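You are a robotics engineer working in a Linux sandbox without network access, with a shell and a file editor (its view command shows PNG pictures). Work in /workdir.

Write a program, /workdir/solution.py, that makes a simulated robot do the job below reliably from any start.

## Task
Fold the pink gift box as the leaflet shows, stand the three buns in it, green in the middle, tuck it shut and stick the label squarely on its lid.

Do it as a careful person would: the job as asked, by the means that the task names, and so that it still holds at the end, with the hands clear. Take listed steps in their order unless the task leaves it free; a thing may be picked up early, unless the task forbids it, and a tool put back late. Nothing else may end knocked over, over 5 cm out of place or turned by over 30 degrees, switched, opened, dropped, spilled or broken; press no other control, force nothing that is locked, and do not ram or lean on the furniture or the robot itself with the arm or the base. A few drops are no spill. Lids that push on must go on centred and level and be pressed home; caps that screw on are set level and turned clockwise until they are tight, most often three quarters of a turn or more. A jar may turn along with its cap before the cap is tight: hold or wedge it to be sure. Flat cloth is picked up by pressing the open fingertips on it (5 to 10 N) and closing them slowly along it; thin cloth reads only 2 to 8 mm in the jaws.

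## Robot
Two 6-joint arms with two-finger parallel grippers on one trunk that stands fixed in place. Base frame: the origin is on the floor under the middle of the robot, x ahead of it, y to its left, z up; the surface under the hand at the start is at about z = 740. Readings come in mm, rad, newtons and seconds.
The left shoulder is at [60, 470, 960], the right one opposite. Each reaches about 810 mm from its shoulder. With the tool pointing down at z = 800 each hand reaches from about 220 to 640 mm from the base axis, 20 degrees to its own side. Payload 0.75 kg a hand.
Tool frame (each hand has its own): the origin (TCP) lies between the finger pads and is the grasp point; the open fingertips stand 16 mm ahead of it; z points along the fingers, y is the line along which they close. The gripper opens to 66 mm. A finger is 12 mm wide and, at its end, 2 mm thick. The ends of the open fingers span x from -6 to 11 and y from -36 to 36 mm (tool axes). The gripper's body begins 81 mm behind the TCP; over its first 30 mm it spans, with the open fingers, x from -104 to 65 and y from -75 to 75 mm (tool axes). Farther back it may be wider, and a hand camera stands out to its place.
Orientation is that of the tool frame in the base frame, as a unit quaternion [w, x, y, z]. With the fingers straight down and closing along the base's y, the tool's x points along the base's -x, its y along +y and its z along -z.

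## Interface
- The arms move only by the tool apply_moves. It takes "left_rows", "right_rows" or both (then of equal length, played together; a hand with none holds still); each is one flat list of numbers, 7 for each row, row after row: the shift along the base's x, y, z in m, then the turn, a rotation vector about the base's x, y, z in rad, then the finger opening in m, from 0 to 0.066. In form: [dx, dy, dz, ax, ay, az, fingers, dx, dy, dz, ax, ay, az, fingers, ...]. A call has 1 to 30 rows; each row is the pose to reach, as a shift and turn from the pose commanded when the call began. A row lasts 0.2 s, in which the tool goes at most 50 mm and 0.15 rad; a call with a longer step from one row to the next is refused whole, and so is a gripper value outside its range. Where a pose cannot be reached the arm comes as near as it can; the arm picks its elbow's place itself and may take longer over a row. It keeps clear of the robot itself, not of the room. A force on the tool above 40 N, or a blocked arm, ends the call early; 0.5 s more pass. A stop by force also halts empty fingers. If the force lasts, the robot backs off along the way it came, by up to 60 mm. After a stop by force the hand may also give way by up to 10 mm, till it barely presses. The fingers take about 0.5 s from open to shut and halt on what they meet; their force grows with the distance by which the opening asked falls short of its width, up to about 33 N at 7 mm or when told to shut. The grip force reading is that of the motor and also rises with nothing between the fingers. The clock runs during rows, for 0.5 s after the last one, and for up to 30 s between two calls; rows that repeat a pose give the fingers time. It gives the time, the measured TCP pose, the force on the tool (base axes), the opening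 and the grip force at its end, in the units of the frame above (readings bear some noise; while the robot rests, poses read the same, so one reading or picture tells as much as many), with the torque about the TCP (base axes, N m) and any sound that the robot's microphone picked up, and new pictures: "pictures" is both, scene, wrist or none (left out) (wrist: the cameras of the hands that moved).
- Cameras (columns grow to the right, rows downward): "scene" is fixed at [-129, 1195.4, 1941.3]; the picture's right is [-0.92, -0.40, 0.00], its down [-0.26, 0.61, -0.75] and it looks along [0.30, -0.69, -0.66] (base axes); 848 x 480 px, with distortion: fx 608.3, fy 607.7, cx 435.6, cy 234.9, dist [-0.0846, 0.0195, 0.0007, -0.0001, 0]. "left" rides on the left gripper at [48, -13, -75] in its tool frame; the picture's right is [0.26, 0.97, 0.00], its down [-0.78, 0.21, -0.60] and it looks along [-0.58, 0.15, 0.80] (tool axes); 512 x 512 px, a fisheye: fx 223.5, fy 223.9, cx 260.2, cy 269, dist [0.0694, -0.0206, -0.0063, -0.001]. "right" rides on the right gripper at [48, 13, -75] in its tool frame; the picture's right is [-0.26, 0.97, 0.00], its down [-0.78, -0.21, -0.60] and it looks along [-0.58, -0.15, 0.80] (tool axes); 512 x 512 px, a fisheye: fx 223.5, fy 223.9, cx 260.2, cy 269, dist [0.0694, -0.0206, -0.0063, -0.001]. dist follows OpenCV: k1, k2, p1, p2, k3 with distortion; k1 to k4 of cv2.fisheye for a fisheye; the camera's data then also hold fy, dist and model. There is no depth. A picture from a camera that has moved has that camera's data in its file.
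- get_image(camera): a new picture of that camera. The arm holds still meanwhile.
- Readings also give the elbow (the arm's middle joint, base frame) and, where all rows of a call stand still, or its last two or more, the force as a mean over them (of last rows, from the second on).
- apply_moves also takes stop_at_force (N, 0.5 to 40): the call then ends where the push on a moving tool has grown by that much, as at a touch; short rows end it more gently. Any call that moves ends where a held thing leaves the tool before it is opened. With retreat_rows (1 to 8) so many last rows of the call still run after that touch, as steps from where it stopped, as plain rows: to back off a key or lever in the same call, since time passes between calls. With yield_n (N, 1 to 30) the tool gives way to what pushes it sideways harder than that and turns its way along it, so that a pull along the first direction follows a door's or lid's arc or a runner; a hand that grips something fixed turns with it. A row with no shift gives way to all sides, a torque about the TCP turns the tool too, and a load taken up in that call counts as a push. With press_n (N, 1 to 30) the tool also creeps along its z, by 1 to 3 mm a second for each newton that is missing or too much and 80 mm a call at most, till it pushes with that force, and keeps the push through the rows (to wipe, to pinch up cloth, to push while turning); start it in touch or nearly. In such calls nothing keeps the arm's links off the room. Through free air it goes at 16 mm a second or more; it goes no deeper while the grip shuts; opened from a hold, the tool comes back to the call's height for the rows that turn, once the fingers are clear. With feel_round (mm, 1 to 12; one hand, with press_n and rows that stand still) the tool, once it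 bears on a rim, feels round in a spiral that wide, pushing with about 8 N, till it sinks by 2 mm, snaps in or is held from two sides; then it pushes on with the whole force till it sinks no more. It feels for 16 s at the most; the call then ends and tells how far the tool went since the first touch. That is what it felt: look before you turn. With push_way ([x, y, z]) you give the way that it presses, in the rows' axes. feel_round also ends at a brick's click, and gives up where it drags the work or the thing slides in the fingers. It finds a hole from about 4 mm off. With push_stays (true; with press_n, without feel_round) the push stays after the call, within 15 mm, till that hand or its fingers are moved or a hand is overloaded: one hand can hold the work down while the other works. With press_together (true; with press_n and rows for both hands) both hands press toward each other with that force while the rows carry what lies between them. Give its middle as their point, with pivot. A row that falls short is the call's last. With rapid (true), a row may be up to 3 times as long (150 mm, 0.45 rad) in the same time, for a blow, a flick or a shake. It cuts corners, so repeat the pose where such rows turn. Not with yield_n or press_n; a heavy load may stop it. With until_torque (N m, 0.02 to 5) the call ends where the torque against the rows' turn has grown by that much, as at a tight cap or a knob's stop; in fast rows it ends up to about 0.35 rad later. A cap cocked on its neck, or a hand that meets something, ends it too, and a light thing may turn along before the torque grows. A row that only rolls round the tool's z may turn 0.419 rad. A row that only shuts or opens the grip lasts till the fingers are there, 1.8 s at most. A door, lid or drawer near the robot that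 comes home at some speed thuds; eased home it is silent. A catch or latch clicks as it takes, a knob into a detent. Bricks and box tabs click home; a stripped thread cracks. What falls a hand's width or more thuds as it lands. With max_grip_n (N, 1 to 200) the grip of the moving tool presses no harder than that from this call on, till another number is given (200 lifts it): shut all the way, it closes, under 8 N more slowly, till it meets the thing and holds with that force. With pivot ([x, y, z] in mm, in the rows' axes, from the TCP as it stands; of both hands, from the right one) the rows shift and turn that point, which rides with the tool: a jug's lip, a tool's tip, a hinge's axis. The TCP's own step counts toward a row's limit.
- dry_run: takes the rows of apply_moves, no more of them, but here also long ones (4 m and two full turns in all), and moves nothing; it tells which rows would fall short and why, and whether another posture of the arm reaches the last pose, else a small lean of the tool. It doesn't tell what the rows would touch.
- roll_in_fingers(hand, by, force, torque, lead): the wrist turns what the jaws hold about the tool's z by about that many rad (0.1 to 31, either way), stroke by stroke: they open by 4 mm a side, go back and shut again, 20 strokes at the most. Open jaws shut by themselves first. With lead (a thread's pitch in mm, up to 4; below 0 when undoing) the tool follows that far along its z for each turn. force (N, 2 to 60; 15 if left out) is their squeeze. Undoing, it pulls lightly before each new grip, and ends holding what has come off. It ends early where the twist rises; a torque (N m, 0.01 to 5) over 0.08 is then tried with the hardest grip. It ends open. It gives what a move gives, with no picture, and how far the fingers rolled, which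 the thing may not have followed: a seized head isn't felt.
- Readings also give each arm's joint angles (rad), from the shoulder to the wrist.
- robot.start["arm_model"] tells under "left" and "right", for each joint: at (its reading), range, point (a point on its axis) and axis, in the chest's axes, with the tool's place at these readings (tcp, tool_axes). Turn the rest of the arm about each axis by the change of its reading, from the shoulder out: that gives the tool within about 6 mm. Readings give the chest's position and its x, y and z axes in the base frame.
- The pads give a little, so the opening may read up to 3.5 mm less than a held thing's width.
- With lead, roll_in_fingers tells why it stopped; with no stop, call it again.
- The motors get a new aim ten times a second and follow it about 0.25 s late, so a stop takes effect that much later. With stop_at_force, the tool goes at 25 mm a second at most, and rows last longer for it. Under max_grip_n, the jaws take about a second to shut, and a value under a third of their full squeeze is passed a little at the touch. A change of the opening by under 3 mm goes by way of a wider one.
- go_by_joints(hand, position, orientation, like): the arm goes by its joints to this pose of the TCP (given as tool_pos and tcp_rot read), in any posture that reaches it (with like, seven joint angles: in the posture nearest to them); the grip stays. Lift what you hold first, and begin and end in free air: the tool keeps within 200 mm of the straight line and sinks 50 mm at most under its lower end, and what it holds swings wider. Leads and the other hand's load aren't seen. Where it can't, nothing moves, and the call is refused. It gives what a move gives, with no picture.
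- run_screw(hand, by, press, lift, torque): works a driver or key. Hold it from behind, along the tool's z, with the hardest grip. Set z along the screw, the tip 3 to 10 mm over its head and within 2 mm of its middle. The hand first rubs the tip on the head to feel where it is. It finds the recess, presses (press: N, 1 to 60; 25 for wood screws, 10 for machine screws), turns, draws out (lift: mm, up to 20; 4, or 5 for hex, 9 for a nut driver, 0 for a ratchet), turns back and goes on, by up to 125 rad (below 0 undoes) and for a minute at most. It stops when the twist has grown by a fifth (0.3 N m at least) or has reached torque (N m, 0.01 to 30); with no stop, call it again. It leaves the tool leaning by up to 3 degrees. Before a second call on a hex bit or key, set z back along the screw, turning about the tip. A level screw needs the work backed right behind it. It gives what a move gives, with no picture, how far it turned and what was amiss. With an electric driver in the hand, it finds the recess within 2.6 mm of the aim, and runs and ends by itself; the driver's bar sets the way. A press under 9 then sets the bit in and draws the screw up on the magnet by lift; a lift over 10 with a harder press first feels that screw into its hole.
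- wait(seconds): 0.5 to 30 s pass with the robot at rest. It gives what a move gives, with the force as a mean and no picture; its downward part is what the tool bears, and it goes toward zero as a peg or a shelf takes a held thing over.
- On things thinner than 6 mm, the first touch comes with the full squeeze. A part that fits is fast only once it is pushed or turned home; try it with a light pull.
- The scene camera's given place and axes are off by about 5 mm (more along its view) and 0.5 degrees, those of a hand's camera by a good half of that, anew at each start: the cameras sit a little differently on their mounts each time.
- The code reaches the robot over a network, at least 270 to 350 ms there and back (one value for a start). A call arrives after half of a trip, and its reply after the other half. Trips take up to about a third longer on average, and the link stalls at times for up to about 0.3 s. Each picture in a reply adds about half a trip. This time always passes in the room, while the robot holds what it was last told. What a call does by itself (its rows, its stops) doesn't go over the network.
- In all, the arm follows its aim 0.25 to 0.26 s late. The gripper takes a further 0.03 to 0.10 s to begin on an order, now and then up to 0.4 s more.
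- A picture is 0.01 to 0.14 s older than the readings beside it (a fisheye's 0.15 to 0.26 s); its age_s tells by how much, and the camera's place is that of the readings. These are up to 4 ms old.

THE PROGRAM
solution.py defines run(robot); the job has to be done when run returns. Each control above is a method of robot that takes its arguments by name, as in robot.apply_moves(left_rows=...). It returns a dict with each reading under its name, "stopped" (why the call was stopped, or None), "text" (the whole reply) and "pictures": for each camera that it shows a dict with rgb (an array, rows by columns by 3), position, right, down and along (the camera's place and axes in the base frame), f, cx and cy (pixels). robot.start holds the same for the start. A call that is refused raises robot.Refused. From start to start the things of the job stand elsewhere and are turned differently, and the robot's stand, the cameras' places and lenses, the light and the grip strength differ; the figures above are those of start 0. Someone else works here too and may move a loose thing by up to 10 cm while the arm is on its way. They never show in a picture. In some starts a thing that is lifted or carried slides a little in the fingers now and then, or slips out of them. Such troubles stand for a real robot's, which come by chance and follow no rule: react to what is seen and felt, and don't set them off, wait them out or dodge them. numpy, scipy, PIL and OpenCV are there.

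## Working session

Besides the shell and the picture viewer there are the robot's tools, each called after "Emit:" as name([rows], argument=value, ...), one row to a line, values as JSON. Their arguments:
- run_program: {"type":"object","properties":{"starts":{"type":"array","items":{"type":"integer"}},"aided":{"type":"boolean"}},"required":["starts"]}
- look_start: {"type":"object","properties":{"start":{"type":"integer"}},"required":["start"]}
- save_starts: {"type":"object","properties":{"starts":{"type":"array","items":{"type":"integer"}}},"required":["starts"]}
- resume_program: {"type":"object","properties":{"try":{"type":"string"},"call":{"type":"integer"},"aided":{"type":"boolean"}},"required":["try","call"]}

Start 0 reads:
time_s: 0.0
left_tool_pos: [374.4, 186.3, 1018.2]
left_tcp_rot: [-0.008, 0.002, 1.0, 0.007]
left_ft_force: [-0.2, 0.6, -1.0]
left_torque: [0.01, 0.0, 0.0]
left_finger_gap: 65.9
left_grip_force: 0.0
left_joint angles: [0.735, 0.237, 0.0, 1.4, 0.0, 1.527, 0.73]
left_elbow: [154.9, 384.1, 1237.9]
right_tool_pos: [276.3, -84.2, 1059.5]
right_tcp_rot: [-0.005, -0.003, 1.0, -0.01]
right_ft_force: [1.0, -0.5, -0.1]
right_torque: [0.04, 0.02, -0.01]
right_finger_gap: 65.9
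right_grip_force: 0.1
right_joint angles: [1.059, 0.311, 0.0, 1.154, 0.0, 1.7, 1.054]
right_elbow: [133.1, -340.1, 1227.0]
chest position: [0.2, -0.1, 960.1]
chest axes: [[1.0, 0.0, 0.0], [0.0, 1.0, 0.0], [0.0, 0.0, 1.0]]
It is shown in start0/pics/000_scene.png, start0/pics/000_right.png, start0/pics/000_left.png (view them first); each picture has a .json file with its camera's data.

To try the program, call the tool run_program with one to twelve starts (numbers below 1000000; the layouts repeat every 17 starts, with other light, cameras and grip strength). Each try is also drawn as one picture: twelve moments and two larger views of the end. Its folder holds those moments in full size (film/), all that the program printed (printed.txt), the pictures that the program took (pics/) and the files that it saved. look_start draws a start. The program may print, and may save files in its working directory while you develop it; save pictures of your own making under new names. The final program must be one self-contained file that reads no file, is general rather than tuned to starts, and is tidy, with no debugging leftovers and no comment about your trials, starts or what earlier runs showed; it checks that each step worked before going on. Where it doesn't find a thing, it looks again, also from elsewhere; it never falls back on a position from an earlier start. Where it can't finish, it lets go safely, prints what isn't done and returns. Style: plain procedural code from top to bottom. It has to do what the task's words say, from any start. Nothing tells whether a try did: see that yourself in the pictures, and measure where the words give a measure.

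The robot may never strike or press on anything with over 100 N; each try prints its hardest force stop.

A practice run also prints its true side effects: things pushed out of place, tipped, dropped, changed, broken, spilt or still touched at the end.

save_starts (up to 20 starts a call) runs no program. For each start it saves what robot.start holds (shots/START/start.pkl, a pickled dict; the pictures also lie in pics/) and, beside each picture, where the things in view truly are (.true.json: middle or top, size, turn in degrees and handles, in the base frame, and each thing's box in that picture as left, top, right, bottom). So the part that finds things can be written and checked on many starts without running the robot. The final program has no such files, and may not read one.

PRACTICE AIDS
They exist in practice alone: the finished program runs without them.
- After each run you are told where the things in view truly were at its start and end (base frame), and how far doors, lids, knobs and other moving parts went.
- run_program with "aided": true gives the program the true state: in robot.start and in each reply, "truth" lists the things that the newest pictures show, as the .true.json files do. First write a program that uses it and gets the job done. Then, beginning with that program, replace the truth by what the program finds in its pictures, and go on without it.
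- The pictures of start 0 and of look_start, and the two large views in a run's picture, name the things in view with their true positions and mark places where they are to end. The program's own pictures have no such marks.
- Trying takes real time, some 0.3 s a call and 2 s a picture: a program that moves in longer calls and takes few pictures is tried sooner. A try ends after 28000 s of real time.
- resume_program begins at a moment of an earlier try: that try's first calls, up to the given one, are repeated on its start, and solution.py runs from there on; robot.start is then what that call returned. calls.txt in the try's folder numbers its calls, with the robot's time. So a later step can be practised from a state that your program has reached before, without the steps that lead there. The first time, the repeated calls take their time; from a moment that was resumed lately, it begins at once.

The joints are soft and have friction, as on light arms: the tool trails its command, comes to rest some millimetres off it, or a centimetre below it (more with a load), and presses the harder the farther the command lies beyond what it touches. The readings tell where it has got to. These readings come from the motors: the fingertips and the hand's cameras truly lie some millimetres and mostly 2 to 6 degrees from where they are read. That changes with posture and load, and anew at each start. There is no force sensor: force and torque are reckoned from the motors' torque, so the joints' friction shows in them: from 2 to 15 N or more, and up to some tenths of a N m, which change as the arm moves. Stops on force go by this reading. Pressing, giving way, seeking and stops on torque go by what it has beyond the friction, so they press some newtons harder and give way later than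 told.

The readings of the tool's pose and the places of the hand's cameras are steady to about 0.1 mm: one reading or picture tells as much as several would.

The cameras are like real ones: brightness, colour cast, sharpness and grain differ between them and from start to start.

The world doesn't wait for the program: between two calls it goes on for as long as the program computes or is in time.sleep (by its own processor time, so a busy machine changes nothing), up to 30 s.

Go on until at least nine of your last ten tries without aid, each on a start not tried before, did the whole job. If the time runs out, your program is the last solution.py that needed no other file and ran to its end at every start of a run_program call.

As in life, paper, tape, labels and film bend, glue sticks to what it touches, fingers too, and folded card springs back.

```bash
cd /workdir; ls -laR . | head -50; cat start0/pics/*.json; nproc; free -g; python3 -c "import cv2, scipy, numpy; print(cv2.__version__, scipy.__version__, numpy.__version__)"
```

```text
.:
total 16
drwxr-xr-x  4 agent agent 4096 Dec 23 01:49 .
drwxr-xr-x 22 root  root  4096 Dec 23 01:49 ..
drwxr-xr-x  2 agent agent 4096 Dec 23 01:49 pics
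drwxr-xr-x  3 agent agent 4096 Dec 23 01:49 start0

./pics:
total 8
drwxr-xr-x 2 agent agent 4096 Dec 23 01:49 .
drwxr-xr-x 4 agent agent 4096 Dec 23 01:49 ..

./start0:
total 12
drwxr-xr-x 3 agent agent 4096 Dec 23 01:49 .
drwxr-xr-x 4 agent agent 4096 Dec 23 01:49 ..
drwxr-xr-x 2 agent agent 4096 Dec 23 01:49 pics

./start0/pics:
total 1292
drwxr-xr-x 2 agent agent   4096 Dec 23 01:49 .
drwxr-xr-x 3 agent agent   4096 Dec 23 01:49 ..
-rw-r--r-- 1 agent agent    273 Jan  1  1970 000_left.json
-rw-r--r-- 1 agent agent 360678 Jan  1  1970 000_left.png
-rw-r--r-- 1 agent agent    271 Jan  1  1970 000_right.json
-rw-r--r-- 1 agent agent 293304 Jan  1  1970 000_right.png
-rw-r--r-- 1 agent agent    277 Jan  1  1970 000_scene.json
-rw-r--r-- 1 agent agent 641889 Jan  1  1970 000_scene.png
{"position": [327.7, 173.2, 1092.8], "right": [-0.2515, 0.9677, 0.0173], "down": [0.7856, 0.1937, 0.5876], "along": [0.5653, 0.1614, -0.8089], "f": 223.5, "cx": 260.2, "cy": 269.0, "fy": 223.9, "dist": [0.0694, -0.0206, -0.0063, -0.001], "model": "fisheye", "age_s": 0.236}{"position": [228.8, -69.1, 1133.6], "right": [0.2522, 0.9675, -0.0215], "down": [0.783, -0.191, 0.592], "along": [0.5687, -0.1662, -0.8056], "f": 223.5, "cx": 260.2, "cy": 269.0, "fy": 223.9, "dist": [0.0694, -0.0206, -0.0063, -0.001], "model": "fisheye", "age_s": 0.18}{"position": [-129.0, 1195.4, 1941.3], "right": [-0.9174, -0.398, 0.0], "down": [-0.2644, 0.6093, -0.7476], "along": [0.2976, -0.6858, -0.6642], "f": 608.3, "cx": 435.6, "cy": 234.9, "fy": 607.7, "dist": [-0.0846, 0.0195, 0.0007, -0.0001, 0], "model": "radial", "age_s": 0.083}2
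               total        used        free      shared  buff/cache   available
Mem:               3           0           3           0           0           3
Swap:              0           0           0
4.12.0 1.16.1 2.3.5
```

View /workdir/start0/pics/000_scene.png

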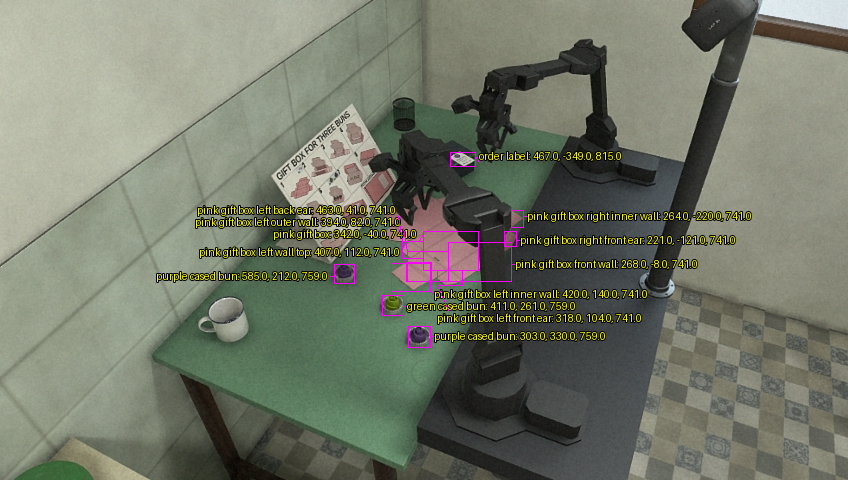

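View /workdir/start0/pics/000_right.png

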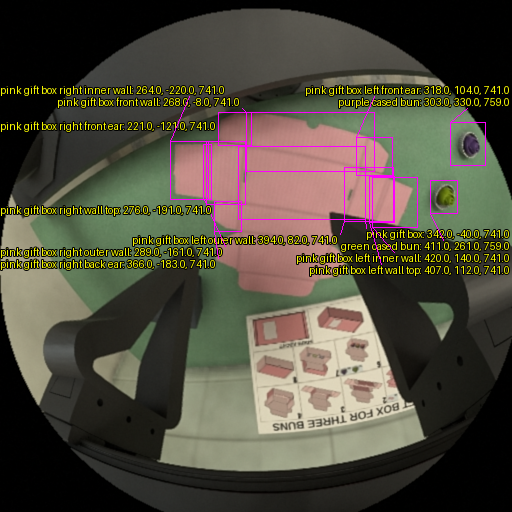

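View /workdir/start0/pics/000_left.png

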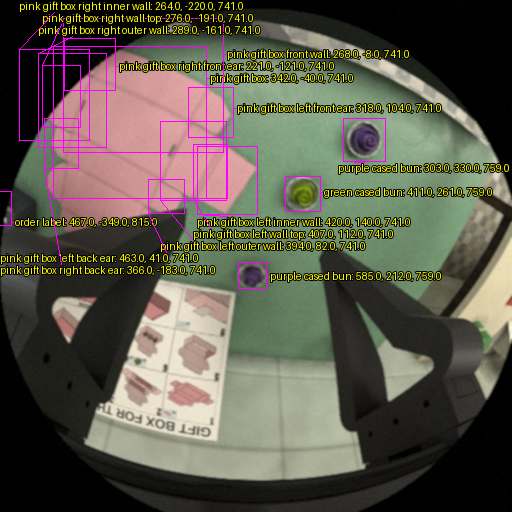

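Emit:
save_starts(starts=[0,1,2,3,4,5,6,7,8,9,10,11,12,13,14,15,16])

```text
shots/0: start.pkl, pics/000_scene.true.json, pics/000_right.true.json, pics/000_left.true.json
shots/1: start.pkl, pics/000_scene.true.json, pics/000_right.true.json, pics/000_left.true.json
shots/2: start.pkl, pics/000_scene.true.json, pics/000_right.true.json, pics/000_left.true.json
shots/3: start.pkl, pics/000_scene.true.json, pics/000_right.true.json, pics/000_left.true.json
shots/4: start.pkl, pics/000_scene.true.json, pics/000_right.true.json, pics/000_left.true.json
shots/5: start.pkl, pics/000_scene.true.json, pics/000_right.true.json, pics/000_left.true.json
shots/6: start.pkl, pics/000_scene.true.json, pics/000_right.true.json, pics/000_left.true.json
shots/7: start.pkl, pics/000_scene.true.json, pics/000_right.true.json, pics/000_left.true.json
shots/8: start.pkl, pics/000_scene.true.json, pics/000_right.true.json, pics/000_left.true.json
shots/9: start.pkl, pics/000_scene.true.json, pics/000_right.true.json, pics/000_left.true.json
shots/10: start.pkl, pics/000_scene.true.json, pics/000_right.true.json, pics/000_left.true.json
shots/11: start.pkl, pics/000_scene.true.json, pics/000_right.true.json, pics/000_left.true.json
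shots/12: start.pkl, pics/000_scene.true.json, pics/000_right.true.json, pics/000_left.true.json
shots/13: start.pkl, pics/000_scene.true.json, pics/000_right.true.json, pics/000_left.true.json
shots/14: start.pkl, pics/000_scene.true.json, pics/000_right.true.json, pics/000_left.true.json
shots/15: start.pkl, pics/000_scene.true.json, pics/000_right.true.json, pics/000_left.true.json
shots/16: start.pkl, pics/000_scene.true.json, pics/000_right.true.json, pics/000_left.true.json
```

```bash
cd /workdir; ls shots/0 shots/0/pics; for c in scene right left; do echo $c; python3 -c "
import json
d=json.load(open('shots/0/pics/000_$c.true.json'))
if isinstance(d,dict):
  for k,v in d.items():
    if isinstance(v,list):
      print(k)
      for x in v: print('  ',x)
    else: print(k,v)
else:
  for x in d: print(x)
"; done; python3 -c "
import pickle
d=pickle.load(open('shots/0/start.pkl','rb'))
for k,v in d.items():
    if k=='pictures':
        for c,p in v.items(): print(c,{a:(b.shape if a=='rgb' else b) for a,b in p.items()})
    else: print(k,repr(v))
"
```

```text
shots/0:
pics
start.pkl

shots/0/pics:
000_left.json
000_left.png
000_left.true.json
000_right.json
000_right.png
000_right.true.json
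000_scene.json
000_scene.png
000_scene.true.json
scene
time_s 0.0
things
   {'name': 'pink gift box', 'centre': [342.0, -40.0, 741.0], 'size': [206.0, 103.0, 3.0], 'yaw': -113.0, 'tilt': 0, 'foot_top_z': [740.0, 743.0], 'box': [423, 231, 478, 270]}
   {'name': 'purple cased bun', 'centre': [303.0, 330.0, 759.0], 'size': [56.0, 53.0, 39.0], 'yaw': -105.0, 'tilt': 0, 'foot_top_z': [740.0, 779.0], 'box': [408, 326, 430, 347]}
   {'name': 'green cased bun', 'centre': [411.0, 261.0, 759.0], 'size': [56.0, 53.0, 39.0], 'yaw': -5.0, 'tilt': 0, 'foot_top_z': [740.0, 779.0], 'box': [382, 295, 403, 315]}
   {'name': 'purple cased bun', 'centre': [585.0, 212.0, 759.0], 'size': [56.0, 53.0, 39.0], 'yaw': 42.0, 'tilt': 0, 'foot_top_z': [740.0, 779.0], 'box': [334, 264, 354, 283]}
   {'name': 'order label', 'centre': [467.0, -349.0, 815.0], 'size': [50.0, 70.0, 0.0], 'yaw': -113.0, 'tilt': 0, 'foot_top_z': [815.0, 816.0], 'box': [450, 152, 475, 166]}
   {'name': 'pink gift box left inner wall', 'centre': [420.0, 140.0, 741.0], 'handles': [[428.0, 160.0, 741.0]], 'moves': 'turns', 'axis': [0.92, -0.4, 0.0], 'pivot': [409.0, 115.0, 741.0], 'now': -0.0, 'shut_open': [90.0, 0.0], 'box': [391, 263, 430, 291]}
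   {'name': 'pink gift box left wall top', 'centre': [407.0, 112.0, 741.0], 'moves': 'turns', 'axis': [0.92, -0.4, 0.0], 'pivot': [406.0, 108.0, 741.0], 'now': -0.0, 'shut_open': [90.0, 0.0], 'box': [406, 262, 431, 281]}
   {'name': 'pink gift box left front ear', 'centre': [318.0, 104.0, 741.0], 'handles': [[328.0, 118.0, 741.0]], 'moves': 'turns', 'axis': [0.92, -0.4, 0.0], 'pivot': [307.0, 84.0, 741.0], 'now': -0.0, 'shut_open': [90.0, 0.0], 'box': [437, 270, 462, 285]}
   {'name': 'pink gift box left outer wall', 'centre': [394.0, 82.0, 741.0], 'moves': 'turns', 'axis': [0.92, -0.4, 0.0], 'pivot': [383.0, 55.0, 741.0], 'now': -0.0, 'shut_open': [90.0, 0.0], 'box': [407, 251, 448, 281]}
   {'name': 'pink gift box right front ear', 'centre': [221.0, -121.0, 741.0], 'handles': [[217.0, -138.0, 741.0]], 'moves': 'turns', 'axis': [-0.92, 0.4, 0.0], 'pivot': [228.0, -99.0, 741.0], 'now': -0.0, 'shut_open': [90.0, 0.0], 'box': [504, 231, 516, 246]}
   {'name': 'pink gift box left back ear', 'centre': [463.0, 41.0, 741.0], 'handles': [[466.0, 58.0, 741.0]], 'moves': 'turns', 'axis': [0.92, -0.4, 0.0], 'pivot': [456.0, 20.0, 741.0], 'now': 0.0, 'shut_open': [90.0, 0.0], 'box': [402, 241, 423, 258]}
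   {'name': 'pink gift box front wall', 'centre': [268.0, -8.0, 741.0], 'moves': 'turns', 'axis': [0.4, 0.92, 0.0], 'pivot': [294.0, -19.0, 741.0], 'now': 0.0, 'shut_open': [90.0, 0.0], 'box': [448, 242, 511, 281]}
   {'name': 'pink gift box right outer wall', 'centre': [289.0, -161.0, 741.0], 'moves': 'turns', 'axis': [-0.92, 0.4, 0.0], 'pivot': [301.0, -135.0, 741.0], 'now': -0.0, 'shut_open': [90.0, 0.0]}
   {'name': 'pink gift box right wall top', 'centre': [276.0, -191.0, 741.0], 'moves': 'turns', 'axis': [-0.92, 0.4, 0.0], 'pivot': [278.0, -188.0, 741.0], 'now': -0.0, 'shut_open': [90.0, 0.0]}
   {'name': 'pink gift box right back ear', 'centre': [366.0, -183.0, 741.0], 'handles': [[355.0, -198.0, 741.0]], 'moves': 'turns', 'axis': [-0.92, 0.4, 0.0], 'pivot': [377.0, -164.0, 741.0], 'now': 0.0, 'shut_open': [90.0, 0.0]}
   {'name': 'pink gift box right inner wall', 'centre': [264.0, -220.0, 741.0], 'handles': [[255.0, -239.0, 741.0]], 'moves': 'turns', 'axis': [-0.92, 0.4, 0.0], 'pivot': [275.0, -194.0, 741.0], 'now': -0.0, 'shut_open': [90.0, 0.0], 'box': [511, 210, 523, 227]}
right
time_s 0.0
things
   {'name': 'pink gift box', 'centre': [342.0, -40.0, 741.0], 'size': [206.0, 103.0, 3.0], 'yaw': -113.0, 'tilt': 0, 'foot_top_z': [740.0, 743.0], 'box': [238, 146, 365, 219]}
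   {'name': 'purple cased bun', 'centre': [303.0, 330.0, 759.0], 'size': [56.0, 53.0, 39.0], 'yaw': -105.0, 'tilt': 0, 'foot_top_z': [740.0, 779.0], 'box': [450, 122, 485, 165]}
   {'name': 'green cased bun', 'centre': [411.0, 261.0, 759.0], 'size': [56.0, 53.0, 39.0], 'yaw': -5.0, 'tilt': 0, 'foot_top_z': [740.0, 779.0], 'box': [430, 180, 457, 213]}
   {'name': 'purple cased bun', 'centre': [585.0, 212.0, 759.0], 'size': [56.0, 53.0, 39.0], 'yaw': 42.0, 'tilt': 0, 'foot_top_z': [740.0, 779.0]}
   {'name': 'order label', 'centre': [467.0, -349.0, 815.0], 'size': [50.0, 70.0, 0.0], 'yaw': -113.0, 'tilt': 0, 'foot_top_z': [815.0, 816.0]}
   {'name': 'pink gift box left inner wall', 'centre': [420.0, 140.0, 741.0], 'handles': [[428.0, 160.0, 741.0]], 'moves': 'turns', 'axis': [0.92, -0.4, 0.0], 'pivot': [409.0, 115.0, 741.0], 'now': -0.0, 'shut_open': [90.0, 0.0], 'box': [372, 177, 417, 227]}
   {'name': 'pink gift box left wall top', 'centre': [407.0, 112.0, 741.0], 'moves': 'turns', 'axis': [0.92, -0.4, 0.0], 'pivot': [406.0, 108.0, 741.0], 'now': -0.0, 'shut_open': [90.0, 0.0], 'box': [369, 176, 394, 222]}
   {'name': 'pink gift box left front ear', 'centre': [318.0, 104.0, 741.0], 'handles': [[328.0, 118.0, 741.0]], 'moves': 'turns', 'axis': [0.92, -0.4, 0.0], 'pivot': [307.0, 84.0, 741.0], 'now': -0.0, 'shut_open': [90.0, 0.0], 'box': [356, 137, 392, 175]}
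   {'name': 'pink gift box left outer wall', 'centre': [394.0, 82.0, 741.0], 'moves': 'turns', 'axis': [0.92, -0.4, 0.0], 'pivot': [383.0, 55.0, 741.0], 'now': -0.0, 'shut_open': [90.0, 0.0], 'box': [344, 167, 393, 221]}
   {'name': 'pink gift box right front ear', 'centre': [221.0, -121.0, 741.0], 'handles': [[217.0, -138.0, 741.0]], 'moves': 'turns', 'axis': [-0.92, 0.4, 0.0], 'pivot': [228.0, -99.0, 741.0], 'now': -0.0, 'shut_open': [90.0, 0.0], 'box': [218, 112, 251, 145]}
   {'name': 'pink gift box left back ear', 'centre': [463.0, 41.0, 741.0], 'handles': [[466.0, 58.0, 741.0]], 'moves': 'turns', 'axis': [0.92, -0.4, 0.0], 'pivot': [456.0, 20.0, 741.0], 'now': 0.0, 'shut_open': [90.0, 0.0]}
   {'name': 'pink gift box front wall', 'centre': [268.0, -8.0, 741.0], 'moves': 'turns', 'axis': [0.4, 0.92, 0.0], 'pivot': [294.0, -19.0, 741.0], 'now': 0.0, 'shut_open': [90.0, 0.0], 'box': [246, 112, 374, 171]}
   {'name': 'pink gift box right outer wall', 'centre': [289.0, -161.0, 741.0], 'moves': 'turns', 'axis': [-0.92, 0.4, 0.0], 'pivot': [301.0, -135.0, 741.0], 'now': -0.0, 'shut_open': [90.0, 0.0], 'box': [206, 141, 245, 204]}
   {'name': 'pink gift box right wall top', 'centre': [276.0, -191.0, 741.0], 'moves': 'turns', 'axis': [-0.92, 0.4, 0.0], 'pivot': [278.0, -188.0, 741.0], 'now': -0.0, 'shut_open': [90.0, 0.0], 'box': [203, 144, 211, 199]}
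   {'name': 'pink gift box right back ear', 'centre': [366.0, -183.0, 741.0], 'handles': [[355.0, -198.0, 741.0]], 'moves': 'turns', 'axis': [-0.92, 0.4, 0.0], 'pivot': [377.0, -164.0, 741.0], 'now': 0.0, 'shut_open': [90.0, 0.0], 'box': [214, 201, 241, 231]}
   {'name': 'pink gift box right inner wall', 'centre': [264.0, -220.0, 741.0], 'handles': [[255.0, -239.0, 741.0]], 'moves': 'turns', 'axis': [-0.92, 0.4, 0.0], 'pivot': [275.0, -194.0, 741.0], 'now': -0.0, 'shut_open': [90.0, 0.0], 'box': [170, 141, 208, 199]}
left
time_s 0.0
things
   {'name': 'pink gift box', 'centre': [342.0, -40.0, 741.0], 'size': [206.0, 103.0, 3.0], 'yaw': -113.0, 'tilt': 0, 'foot_top_z': [740.0, 743.0], 'box': [53, 46, 206, 198]}
   {'name': 'purple cased bun', 'centre': [303.0, 330.0, 759.0], 'size': [56.0, 53.0, 39.0], 'yaw': -105.0, 'tilt': 0, 'foot_top_z': [740.0, 779.0], 'box': [343, 118, 385, 161]}
   {'name': 'green cased bun', 'centre': [411.0, 261.0, 759.0], 'size': [56.0, 53.0, 39.0], 'yaw': -5.0, 'tilt': 0, 'foot_top_z': [740.0, 779.0], 'box': [285, 176, 320, 211]}
   {'name': 'purple cased bun', 'centre': [585.0, 212.0, 759.0], 'size': [56.0, 53.0, 39.0], 'yaw': 42.0, 'tilt': 0, 'foot_top_z': [740.0, 779.0], 'box': [238, 262, 266, 288]}
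   {'name': 'order label', 'centre': [467.0, -349.0, 815.0], 'size': [50.0, 70.0, 0.0], 'yaw': -113.0, 'tilt': 0, 'foot_top_z': [815.0, 816.0], 'box': [-1, 191, 11, 225]}
   {'name': 'pink gift box left inner wall', 'centre': [420.0, 140.0, 741.0], 'handles': [[428.0, 160.0, 741.0]], 'moves': 'turns', 'axis': [0.92, -0.4, 0.0], 'pivot': [409.0, 115.0, 741.0], 'now': -0.0, 'shut_open': [90.0, 0.0], 'box': [197, 146, 257, 214]}
   {'name': 'pink gift box left wall top', 'centre': [407.0, 112.0, 741.0], 'moves': 'turns', 'axis': [0.92, -0.4, 0.0], 'pivot': [406.0, 108.0, 741.0], 'now': -0.0, 'shut_open': [90.0, 0.0], 'box': [193, 144, 227, 198]}
   {'name': 'pink gift box left front ear', 'centre': [318.0, 104.0, 741.0], 'handles': [[328.0, 118.0, 741.0]], 'moves': 'turns', 'axis': [0.92, -0.4, 0.0], 'pivot': [307.0, 84.0, 741.0], 'now': -0.0, 'shut_open': [90.0, 0.0], 'box': [188, 87, 233, 137]}
   {'name': 'pink gift box left outer wall', 'centre': [394.0, 82.0, 741.0], 'moves': 'turns', 'axis': [0.92, -0.4, 0.0], 'pivot': [383.0, 55.0, 741.0], 'now': -0.0, 'shut_open': [90.0, 0.0], 'box': [160, 121, 226, 200]}
   {'name': 'pink gift box right front ear', 'centre': [221.0, -121.0, 741.0], 'handles': [[217.0, -138.0, 741.0]], 'moves': 'turns', 'axis': [-0.92, 0.4, 0.0], 'pivot': [228.0, -99.0, 741.0], 'now': -0.0, 'shut_open': [90.0, 0.0], 'box': [64, 38, 115, 90]}
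   {'name': 'pink gift box left back ear', 'centre': [463.0, 41.0, 741.0], 'handles': [[466.0, 58.0, 741.0]], 'moves': 'turns', 'axis': [0.92, -0.4, 0.0], 'pivot': [456.0, 20.0, 741.0], 'now': 0.0, 'shut_open': [90.0, 0.0], 'box': [148, 179, 184, 213]}
   {'name': 'pink gift box front wall', 'centre': [268.0, -8.0, 741.0], 'moves': 'turns', 'axis': [0.4, 0.92, 0.0], 'pivot': [294.0, -19.0, 741.0], 'now': 0.0, 'shut_open': [90.0, 0.0], 'box': [63, 18, 223, 152]}
   {'name': 'pink gift box right outer wall', 'centre': [289.0, -161.0, 741.0], 'moves': 'turns', 'axis': [-0.92, 0.4, 0.0], 'pivot': [301.0, -135.0, 741.0], 'now': -0.0, 'shut_open': [90.0, 0.0], 'box': [38, 53, 106, 147]}
   {'name': 'pink gift box right wall top', 'centre': [276.0, -191.0, 741.0], 'moves': 'turns', 'axis': [-0.92, 0.4, 0.0], 'pivot': [278.0, -188.0, 741.0], 'now': -0.0, 'shut_open': [90.0, 0.0], 'box': [42, 65, 80, 127]}
   {'name': 'pink gift box right back ear', 'centre': [366.0, -183.0, 741.0], 'handles': [[355.0, -198.0, 741.0]], 'moves': 'turns', 'axis': [-0.92, 0.4, 0.0], 'pivot': [377.0, -164.0, 741.0], 'now': 0.0, 'shut_open': [90.0, 0.0], 'box': [44, 118, 78, 168]}
   {'name': 'pink gift box right inner wall', 'centre': [264.0, -220.0, 741.0], 'handles': [[255.0, -239.0, 741.0]], 'moves': 'turns', 'axis': [-0.92, 0.4, 0.0], 'pivot': [275.0, -194.0, 741.0], 'now': -0.0, 'shut_open': [90.0, 0.0], 'box': [19, 49, 89, 140]}
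stopped None
text 'time_s: 0.0\nleft_tool_pos: [374.4, 186.3, 1018.2]\nleft_tcp_rot: [-0.008, 0.002, 1.0, 0.007]\nleft_ft_force: [-0.2, 0.6, -1.0]\nleft_torque: [0.01, 0.0, 0.0]\nleft_finger_gap: 65.9\nleft_grip_force: 0.0\nleft_joint angles: [0.735, 0.237, 0.0, 1.4, 0.0, 1.527, 0.73]\nleft_elbow: [154.9, 384.1, 1237.9]\nright_tool_pos: [276.3, -84.2, 1059.5]\nright_tcp_rot: [-0.005, -0.003, 1.0, -0.01]\nright_ft_force: [1.0, -0.5, -0.1]\nright_torque: [0.04, 0.02, -0.01]\nright_finger_gap: 65.9\nright_grip_force: 0.1\nright_joint angles: [1.059, 0.311, 0.0, 1.154, 0.0, 1.7, 1.054]\nright_elbow: [133.1, -340.1, 1227.0]\nchest position: [0.2, -0.1, 960.1]\nchest axes: [[1.0, 0.0, 0.0], [0.0, 1.0, 0.0], [0.0, 0.0, 1.0]]'
time_s 0.0
left_tool_pos [374.4, 186.3, 1018.2]
left_tcp_rot [-0.008, 0.002, 1.0, 0.007]
left_ft_force [-0.2, 0.6, -1.0]
left_torque [0.01, 0.0, 0.0]
left_finger_gap 65.9
left_grip_force 0.0
left_joint angles [0.735, 0.237, 0.0, 1.4, 0.0, 1.527, 0.73]
left_elbow [154.9, 384.1, 1237.9]
right_tool_pos [276.3, -84.2, 1059.5]
right_tcp_rot [-0.005, -0.003, 1.0, -0.01]
right_ft_force [1.0, -0.5, -0.1]
right_torque [0.04, 0.02, -0.01]
right_finger_gap 65.9
right_grip_force 0.1
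right_joint angles [1.059, 0.311, 0.0, 1.154, 0.0, 1.7, 1.054]
right_elbow [133.1, -340.1, 1227.0]
chest position [0.2, -0.1, 960.1]
chest axes [[1.0, 0.0, 0.0], [0.0, 1.0, 0.0], [0.0, 0.0, 1.0]]
scene {'position': array([-129. , 1195.4, 1941.3]), 'right': array([-0.9174, -0.398 ,  0.    ]), 'down': array([-0.2644,  0.6093, -0.7476]), 'along': array([ 0.2976, -0.6858, -0.6642]), 'f': 608.3, 'cx': 435.6, 'cy': 234.9, 'fy': 607.7, 'dist': array([-0.0846,  0.0195,  0.0007, -0.0001,  0.    ]), 'model': 'radial', 'age_s': 0.083, 'rgb': (480, 848, 3)}
right {'position': array([ 228.8,  -69.1, 1133.6]), 'right': array([ 0.2522,  0.9675, -0.0215]), 'down': array([ 0.783, -0.191,  0.592]), 'along': array([ 0.5687, -0.1662, -0.8056]), 'f': 223.5, 'cx': 260.2, 'cy': 269.0, 'fy': 223.9, 'dist': array([ 0.0694, -0.0206, -0.0063, -0.001 ]), 'model': 'fisheye', 'age_s': 0.18, 'rgb': (512, 512, 3)}
left {'position': array([ 327.7,  173.2, 1092.8]), 'right': array([-0.2515,  0.9677,  0.0173]), 'down': array([0.7856, 0.1937, 0.5876]), 'along': array([ 0.5653,  0.1614, -0.8089]), 'f': 223.5, 'cx': 260.2, 'cy': 269.0, 'fy': 223.9, 'dist': array([ 0.0694, -0.0206, -0.0063, -0.001 ]), 'model': 'fisheye', 'age_s': 0.236, 'rgb': (512, 512, 3)}
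arm_model {'left': {'at': [0.73409, 0.23736, 0.0, 1.39906, 0.00035, 1.52646, 0.72972], 'range': [[-3.05433, 3.05433], [-1.81514, 1.22173], [0.0, 0.0], [0.03491, 3.10669], [-3.05433, 3.05433], [-1.8326, 2.19911], [-3.05433, 3.05433]], 'point': [[60.0, 470.0, -48.1], [60.0, 470.0, 0.0], [60.0, 470.0, 0.0], [155.4, 384.0, 277.6], [303.5, 250.3, 264.5], [377.6, 183.4, 257.9], [375.9, 184.9, 153.2]], 'axis': [[0.0, 0.0, -1.0], [0.67, 0.7424, 0.0], [0.0, 0.0, 0.0], [0.67, 0.7424, 0.0], [-0.7408, 0.6685, 0.0656], [0.6699, 0.7424, -0.0004], [0.0161, -0.0139, 0.9998]], 'slides': [False, False, False, False, False, False, False], 'tcp': [374.5, 186.2, 58.2], 'tool_axes': [[-0.9999, 0.0035, 0.0153], [0.0037, 0.9999, 0.0139], [-0.0153, 0.0139, -0.9998]]}, 'right': {'at': [1.05994, 0.31137, 0.0, 1.15296, 0.00052, 1.70013, 1.05453], 'range': [[-3.05433, 3.05433], [-1.81514, 1.22173], [0.0, 0.0], [0.03491, 3.10669], [-3.05433, 3.05433], [-1.8326, 2.19911], [-3.05433, 3.05433]], 'point': [[60.0, -470.0, -48.0], [60.0, -470.0, 0.0], [60.0, -470.0, 0.0], [132.7, -340.4, 267.3], [229.9, -166.9, 288.6], [278.5, -80.1, 299.2], [277.3, -82.2, 194.5]], 'axis': [[0.0, 0.0, 1.0], [-0.8724, 0.4889, 0.0], [0.0, 0.0, 0.0], [-0.8724, 0.4889, 0.0], [0.4861, 0.8674, 0.1062], [-0.8724, 0.4888, 0.0006], [-0.0117, -0.0197, -0.9997]], 'slides': [False, False, False, False, False, False, False], 'tcp': [276.2, -84.1, 99.5], 'tool_axes': [[-0.9999, -0.0047, 0.011], [-0.0049, 0.9998, -0.0197], [-0.0109, -0.0197, -0.9997]]}}
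```

```bash
cd /workdir; python3 -c "
import json,pickle
for s in range(17):
  T={}
  for c in ['scene','left','right']:
    for x in json.load(open(f'shots/{s}/pics/000_{c}.true.json'))['things']:
      T[(x['name'],tuple(x['centre']))]=x
  d=pickle.load(open(f'shots/{s}/start.pkl','rb'))
  print('---',s,d['left_tool_pos'],d['right_tool_pos'],d['chest position'],d['pictures']['scene']['position'], d['pictures']['scene']['f'],d['pictures']['left']['f'])
  for (n,c),x in T.items():
    if 'moves' not in x: print('  ',n,c,x.get('size'),x.get('yaw'))
  print('  ',len([1 for x in T.values() if 'moves' in x]), [ (x['name'][14:]) for x in T.values() if 'moves' in x and ('left' not in x['name'] and 'right' not in x['name'])])
"
python3 -c "
from PIL import Image
W=Image.new('RGB',(848*2,480*3))
for i,s in enumerate([0,1,2,3,4,5]):
  W.paste(Image.open(f'shots/{s}/pics/000_scene.png'),(848*(i%2),480*(i//2)))
W.save('pics/scenes_a.png')
"
```

```text
--- 0 [374.4, 186.3, 1018.2] [276.3, -84.2, 1059.5] [0.2, -0.1, 960.1] [-129.  1195.4 1941.3] 608.3 223.5
   pink gift box (342.0, -40.0, 741.0) [206.0, 103.0, 3.0] -113.0
   purple cased bun (303.0, 330.0, 759.0) [56.0, 53.0, 39.0] -105.0
   green cased bun (411.0, 261.0, 759.0) [56.0, 53.0, 39.0] -5.0
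   purple cased bun (585.0, 212.0, 759.0) [56.0, 53.0, 39.0] 42.0
   order label (467.0, -349.0, 815.0) [50.0, 70.0, 0.0] -113.0
   11 ['front wall']
--- 1 [353.4, 222.3, 1019.5] [342.9, -79.9, 1009.4] [-0.1, 0.0, 959.9] [-156.3 -537.  1972. ] 608.3 223.5
   pink gift box (357.0, -48.0, 741.0) [206.0, 103.0, 3.0] -89.0
   purple cased bun (260.0, 358.0, 759.0) [56.0, 53.0, 39.0] -86.0
   green cased bun (447.0, 227.0, 759.0) [56.0, 53.0, 39.0] -66.0
   purple cased bun (426.0, 346.0, 759.0) [56.0, 53.0, 39.0] 41.0
   order label (495.0, -322.0, 815.0) [50.0, 70.0, 0.0] -100.0
   11 ['front wall', 'back wall']
--- 2 [340.8, 242.7, 1028.5] [283.4, -55.1, 1072.5] [0.2, 0.0, 959.8] [ -12.5 1018.9 1581. ] 608.3 223.5
   pink gift box (359.0, -28.0, 741.0) [206.0, 103.0, 3.0] -58.0
   purple cased bun (282.0, 341.0, 759.0) [56.0, 53.0, 39.0] -115.0
   green cased bun (399.0, 339.0, 759.0) [56.0, 53.0, 39.0] -72.0
   purple cased bun (620.0, 261.0, 759.0) [56.0, 53.0, 39.0] -20.0
   order label (520.0, -346.0, 815.0) [50.0, 70.0, 0.0] -87.0
   11 ['front wall', 'back wall', 'lid']
--- 3 [330.5, 310.2, 1017.7] [349.4, -40.6, 1017.8] [0.1, -0.1, 960.0] [  45.8 1030.3 1547. ] 608.3 223.5
   pink gift box (334.0, 21.0, 741.0) [206.0, 103.0, 3.0] -113.0
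   purple cased bun (291.0, 332.0, 759.0) [56.0, 53.0, 39.0] -121.0
   green cased bun (414.0, 332.0, 759.0) [56.0, 53.0, 39.0] -20.0
   purple cased bun (573.0, 296.0, 759.0) [56.0, 53.0, 39.0] 41.0
   order label (417.0, -360.0, 815.0) [50.0, 70.0, 0.0] -84.0
   11 ['back wall', 'front wall', 'lid']
--- 4 [381.4, 281.8, 1040.6] [286.2, -32.6, 1067.3] [0.0, -0.1, 960.0] [-221.5 -565.7 1872.1] 608.3 223.5
   pink gift box (341.0, 26.0, 741.0) [206.0, 103.0, 3.0] -123.0
   purple cased bun (258.0, 278.0, 759.0) [56.0, 53.0, 39.0] -66.0
   green cased bun (381.0, 345.0, 759.0) [56.0, 53.0, 39.0] -43.0
   purple cased bun (499.0, 321.0, 759.0) [56.0, 53.0, 39.0] 49.0
   order label (452.0, -350.0, 815.0) [50.0, 70.0, 0.0] -93.0
   11 ['front wall', 'back wall']
--- 5 [406.7, 324.0, 1029.1] [348.3, -51.2, 1019.3] [0.0, 0.0, 959.9] [  88.1 -754.  1394.9] 530.6 223.5
   pink gift box (374.0, 48.0, 741.0) [206.0, 103.0, 3.0] -112.0
   purple cased bun (246.0, 246.0, 759.0) [56.0, 53.0, 39.0] -75.0
   green cased bun (367.0, 338.0, 759.0) [56.0, 53.0, 39.0] -13.0
   purple cased bun (580.0, 270.0, 759.0) [56.0, 53.0, 39.0] 32.0
   order label (368.0, -387.0, 815.0) [50.0, 70.0, 0.0] -87.0
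   11 ['back wall', 'front wall']
--- 6 [402.6, 304.2, 1070.2] [346.4, -58.1, 969.2] [-0.2, 0.1, 959.9] [  96.2 1350.4 1928.7] 608.3 223.5
   pink gift box (339.0, 16.0, 741.0) [206.0, 103.0, 3.0] -80.0
   purple cased bun (305.0, 371.0, 759.0) [56.0, 53.0, 39.0] -108.0
   green cased bun (403.0, 310.0, 759.0) [56.0, 53.0, 39.0] -19.0
   purple cased bun (523.0, 255.0, 759.0) [56.0, 53.0, 39.0] 15.0
   order label (431.0, -343.0, 815.0) [50.0, 70.0, 0.0] -87.0
   11 ['front wall', 'back wall', 'lid']
--- 7 [308.4, 173.8, 1067.2] [284.9, -42.0, 1072.3] [-0.0, 0.1, 959.8] [ 247.4 -643.3 1570.5] 443.9 223.5
   pink gift box (336.0, -39.0, 741.0) [206.0, 103.0, 3.0] -68.0
   purple cased bun (241.0, 274.0, 759.0) [56.0, 53.0, 39.0] -85.0
   green cased bun (509.0, 221.0, 759.0) [56.0, 53.0, 39.0] -39.0
   purple cased bun (488.0, 335.0, 759.0) [56.0, 53.0, 39.0] 23.0
   order label (320.0, -385.0, 815.0) [50.0, 70.0, 0.0] -100.0
   11 ['front wall', 'back wall']
--- 8 [357.9, 216.1, 1054.8] [343.6, -75.7, 1020.5] [-0.0, -0.1, 960.1] [ 179.8 -698.4 1434.4] 487.6 223.5
   pink gift box (335.0, -20.0, 741.0) [206.0, 103.0, 3.0] -58.0
   purple cased bun (325.0, 218.0, 759.0) [56.0, 53.0, 39.0] -51.0
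   green cased bun (398.0, 338.0, 759.0) [56.0, 53.0, 39.0] -29.0
   purple cased bun (555.0, 278.0, 759.0) [56.0, 53.0, 39.0] 3.0
   order label (415.0, -384.0, 815.0) [50.0, 70.0, 0.0] -81.0
   11 ['front wall', 'back wall', 'lid']
--- 9 [438.8, 394.2, 1014.4] [343.9, -74.8, 1024.6] [0.0, 0.0, 960.1] [ -19.1  -79.6 1801.4] 608.3 223.5
   pink gift box (351.0, 5.0, 741.0) [206.0, 103.0, 3.0] -90.0
   purple cased bun (291.0, 362.0, 759.0) [56.0, 53.0, 39.0] -103.0
   green cased bun (383.0, 335.0, 759.0) [56.0, 53.0, 39.0] -61.0
   purple cased bun (547.0, 235.0, 759.0) [56.0, 53.0, 39.0] 18.0
   order label (438.0, -392.0, 815.0) [50.0, 70.0, 0.0] -74.0
   11 ['front wall', 'back wall', 'lid']
--- 10 [399.4, 346.7, 1042.3] [342.4, -81.0, 1010.3] [0.1, -0.1, 960.0] [-163.7 -714.6 1878.9] 608.3 223.5
   pink gift box (363.0, 11.0, 741.0) [206.0, 103.0, 3.0] -58.0
   purple cased bun (266.0, 315.0, 759.0) [56.0, 53.0, 39.0] -114.0
   green cased bun (395.0, 295.0, 759.0) [56.0, 53.0, 39.0] -13.0
   purple cased bun (519.0, 283.0, 759.0) [56.0, 53.0, 39.0] 43.0
   order label (502.0, -403.0, 815.0) [50.0, 70.0, 0.0] -58.0
   11 ['front wall', 'back wall']
--- 11 [393.7, 251.9, 1013.7] [345.4, -68.2, 1010.4] [0.0, 0.0, 959.9] [-361.6 1572.6 2166.7] 608.3 223.5
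   pink gift box (353.0, -25.0, 741.0) [206.0, 103.0, 3.0] -116.0
   purple cased bun (320.0, 222.0, 759.0) [56.0, 53.0, 39.0] -67.0
   green cased bun (539.0, 208.0, 759.0) [56.0, 53.0, 39.0] -63.0
   purple cased bun (427.0, 380.0, 759.0) [56.0, 53.0, 39.0] 7.0
   order label (294.0, -323.0, 815.0) [50.0, 70.0, 0.0] -107.0
   11 ['back wall', 'front wall', 'lid']
--- 12 [364.3, 369.8, 1008.5] [350.7, 0.2, 974.3] [0.1, -0.1, 960.2] [ 228.7 -750.8 1401.1] 539.9 223.5
   pink gift box (348.0, 46.0, 741.0) [206.0, 103.0, 3.0] -92.0
   purple cased bun (249.0, 354.0, 759.0) [56.0, 53.0, 39.0] -103.0
   green cased bun (384.0, 368.0, 759.0) [56.0, 53.0, 39.0] -31.0
   purple cased bun (484.0, 258.0, 759.0) [56.0, 53.0, 39.0] 42.0
   order label (466.0, -341.0, 815.0) [50.0, 70.0, 0.0] -102.0
   11 ['back wall', 'front wall', 'lid']
--- 13 [343.8, 238.2, 1068.4] [344.1, -72.0, 993.9] [-0.2, 0.0, 960.0] [ 165.6 -763.7 1357. ] 600.4 223.5
   pink gift box (329.0, -10.0, 741.0) [206.0, 103.0, 3.0] -91.0
   purple cased bun (317.0, 340.0, 759.0) [56.0, 53.0, 39.0] -96.0
   green cased bun (407.0, 286.0, 759.0) [56.0, 53.0, 39.0] -58.0
   purple cased bun (541.0, 355.0, 759.0) [56.0, 53.0, 39.0] 31.0
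   order label (541.0, -348.0, 815.0) [50.0, 70.0, 0.0] -105.0
   11 ['back wall', 'front wall', 'lid']
--- 14 [321.6, 267.8, 1040.7] [348.3, -47.9, 1000.0] [-0.0, 0.1, 960.1] [-386.4 -682.  2244.9] 608.3 223.5
   pink gift box (381.0, -13.0, 741.0) [206.0, 103.0, 3.0] -84.0
   purple cased bun (249.0, 345.0, 759.0) [56.0, 53.0, 39.0] -76.0
   green cased bun (286.0, 241.0, 759.0) [56.0, 53.0, 39.0] -73.0
   purple cased bun (504.0, 379.0, 759.0) [56.0, 53.0, 39.0] -22.0
   order label (528.0, -334.0, 815.0) [50.0, 70.0, 0.0] -82.0
   11 ['front wall', 'back wall']
--- 15 [349.6, 229.0, 1071.7] [346.7, -62.2, 1036.3] [-0.0, -0.2, 960.0] [ -98.6 -529.9 1574. ] 480.3 223.5
   pink gift box (316.0, 14.0, 741.0) [206.0, 103.0, 3.0] -55.0
   purple cased bun (288.0, 375.0, 759.0) [56.0, 53.0, 39.0] -80.0
   green cased bun (317.0, 277.0, 759.0) [56.0, 53.0, 39.0] -20.0
   purple cased bun (577.0, 263.0, 759.0) [56.0, 53.0, 39.0] 27.0
   order label (319.0, -397.0, 815.0) [50.0, 70.0, 0.0] -125.0
   11 ['front wall', 'back wall', 'lid']
--- 16 [366.4, 200.7, 996.8] [333.7, -113.7, 993.9] [-0.2, -0.2, 960.0] [-457.1 -695.9 2133.3] 608.3 223.5
   pink gift box (331.0, -31.0, 741.0) [206.0, 103.0, 3.0] -71.0
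   purple cased bun (354.0, 236.0, 759.0) [56.0, 53.0, 39.0] -57.0
   green cased bun (393.0, 341.0, 759.0) [56.0, 53.0, 39.0] -76.0
   purple cased bun (631.0, 200.0, 759.0) [56.0, 53.0, 39.0] 44.0
   order label (357.0, -342.0, 815.0) [50.0, 70.0, 0.0] -115.0
   11 ['front wall', 'back wall']
```

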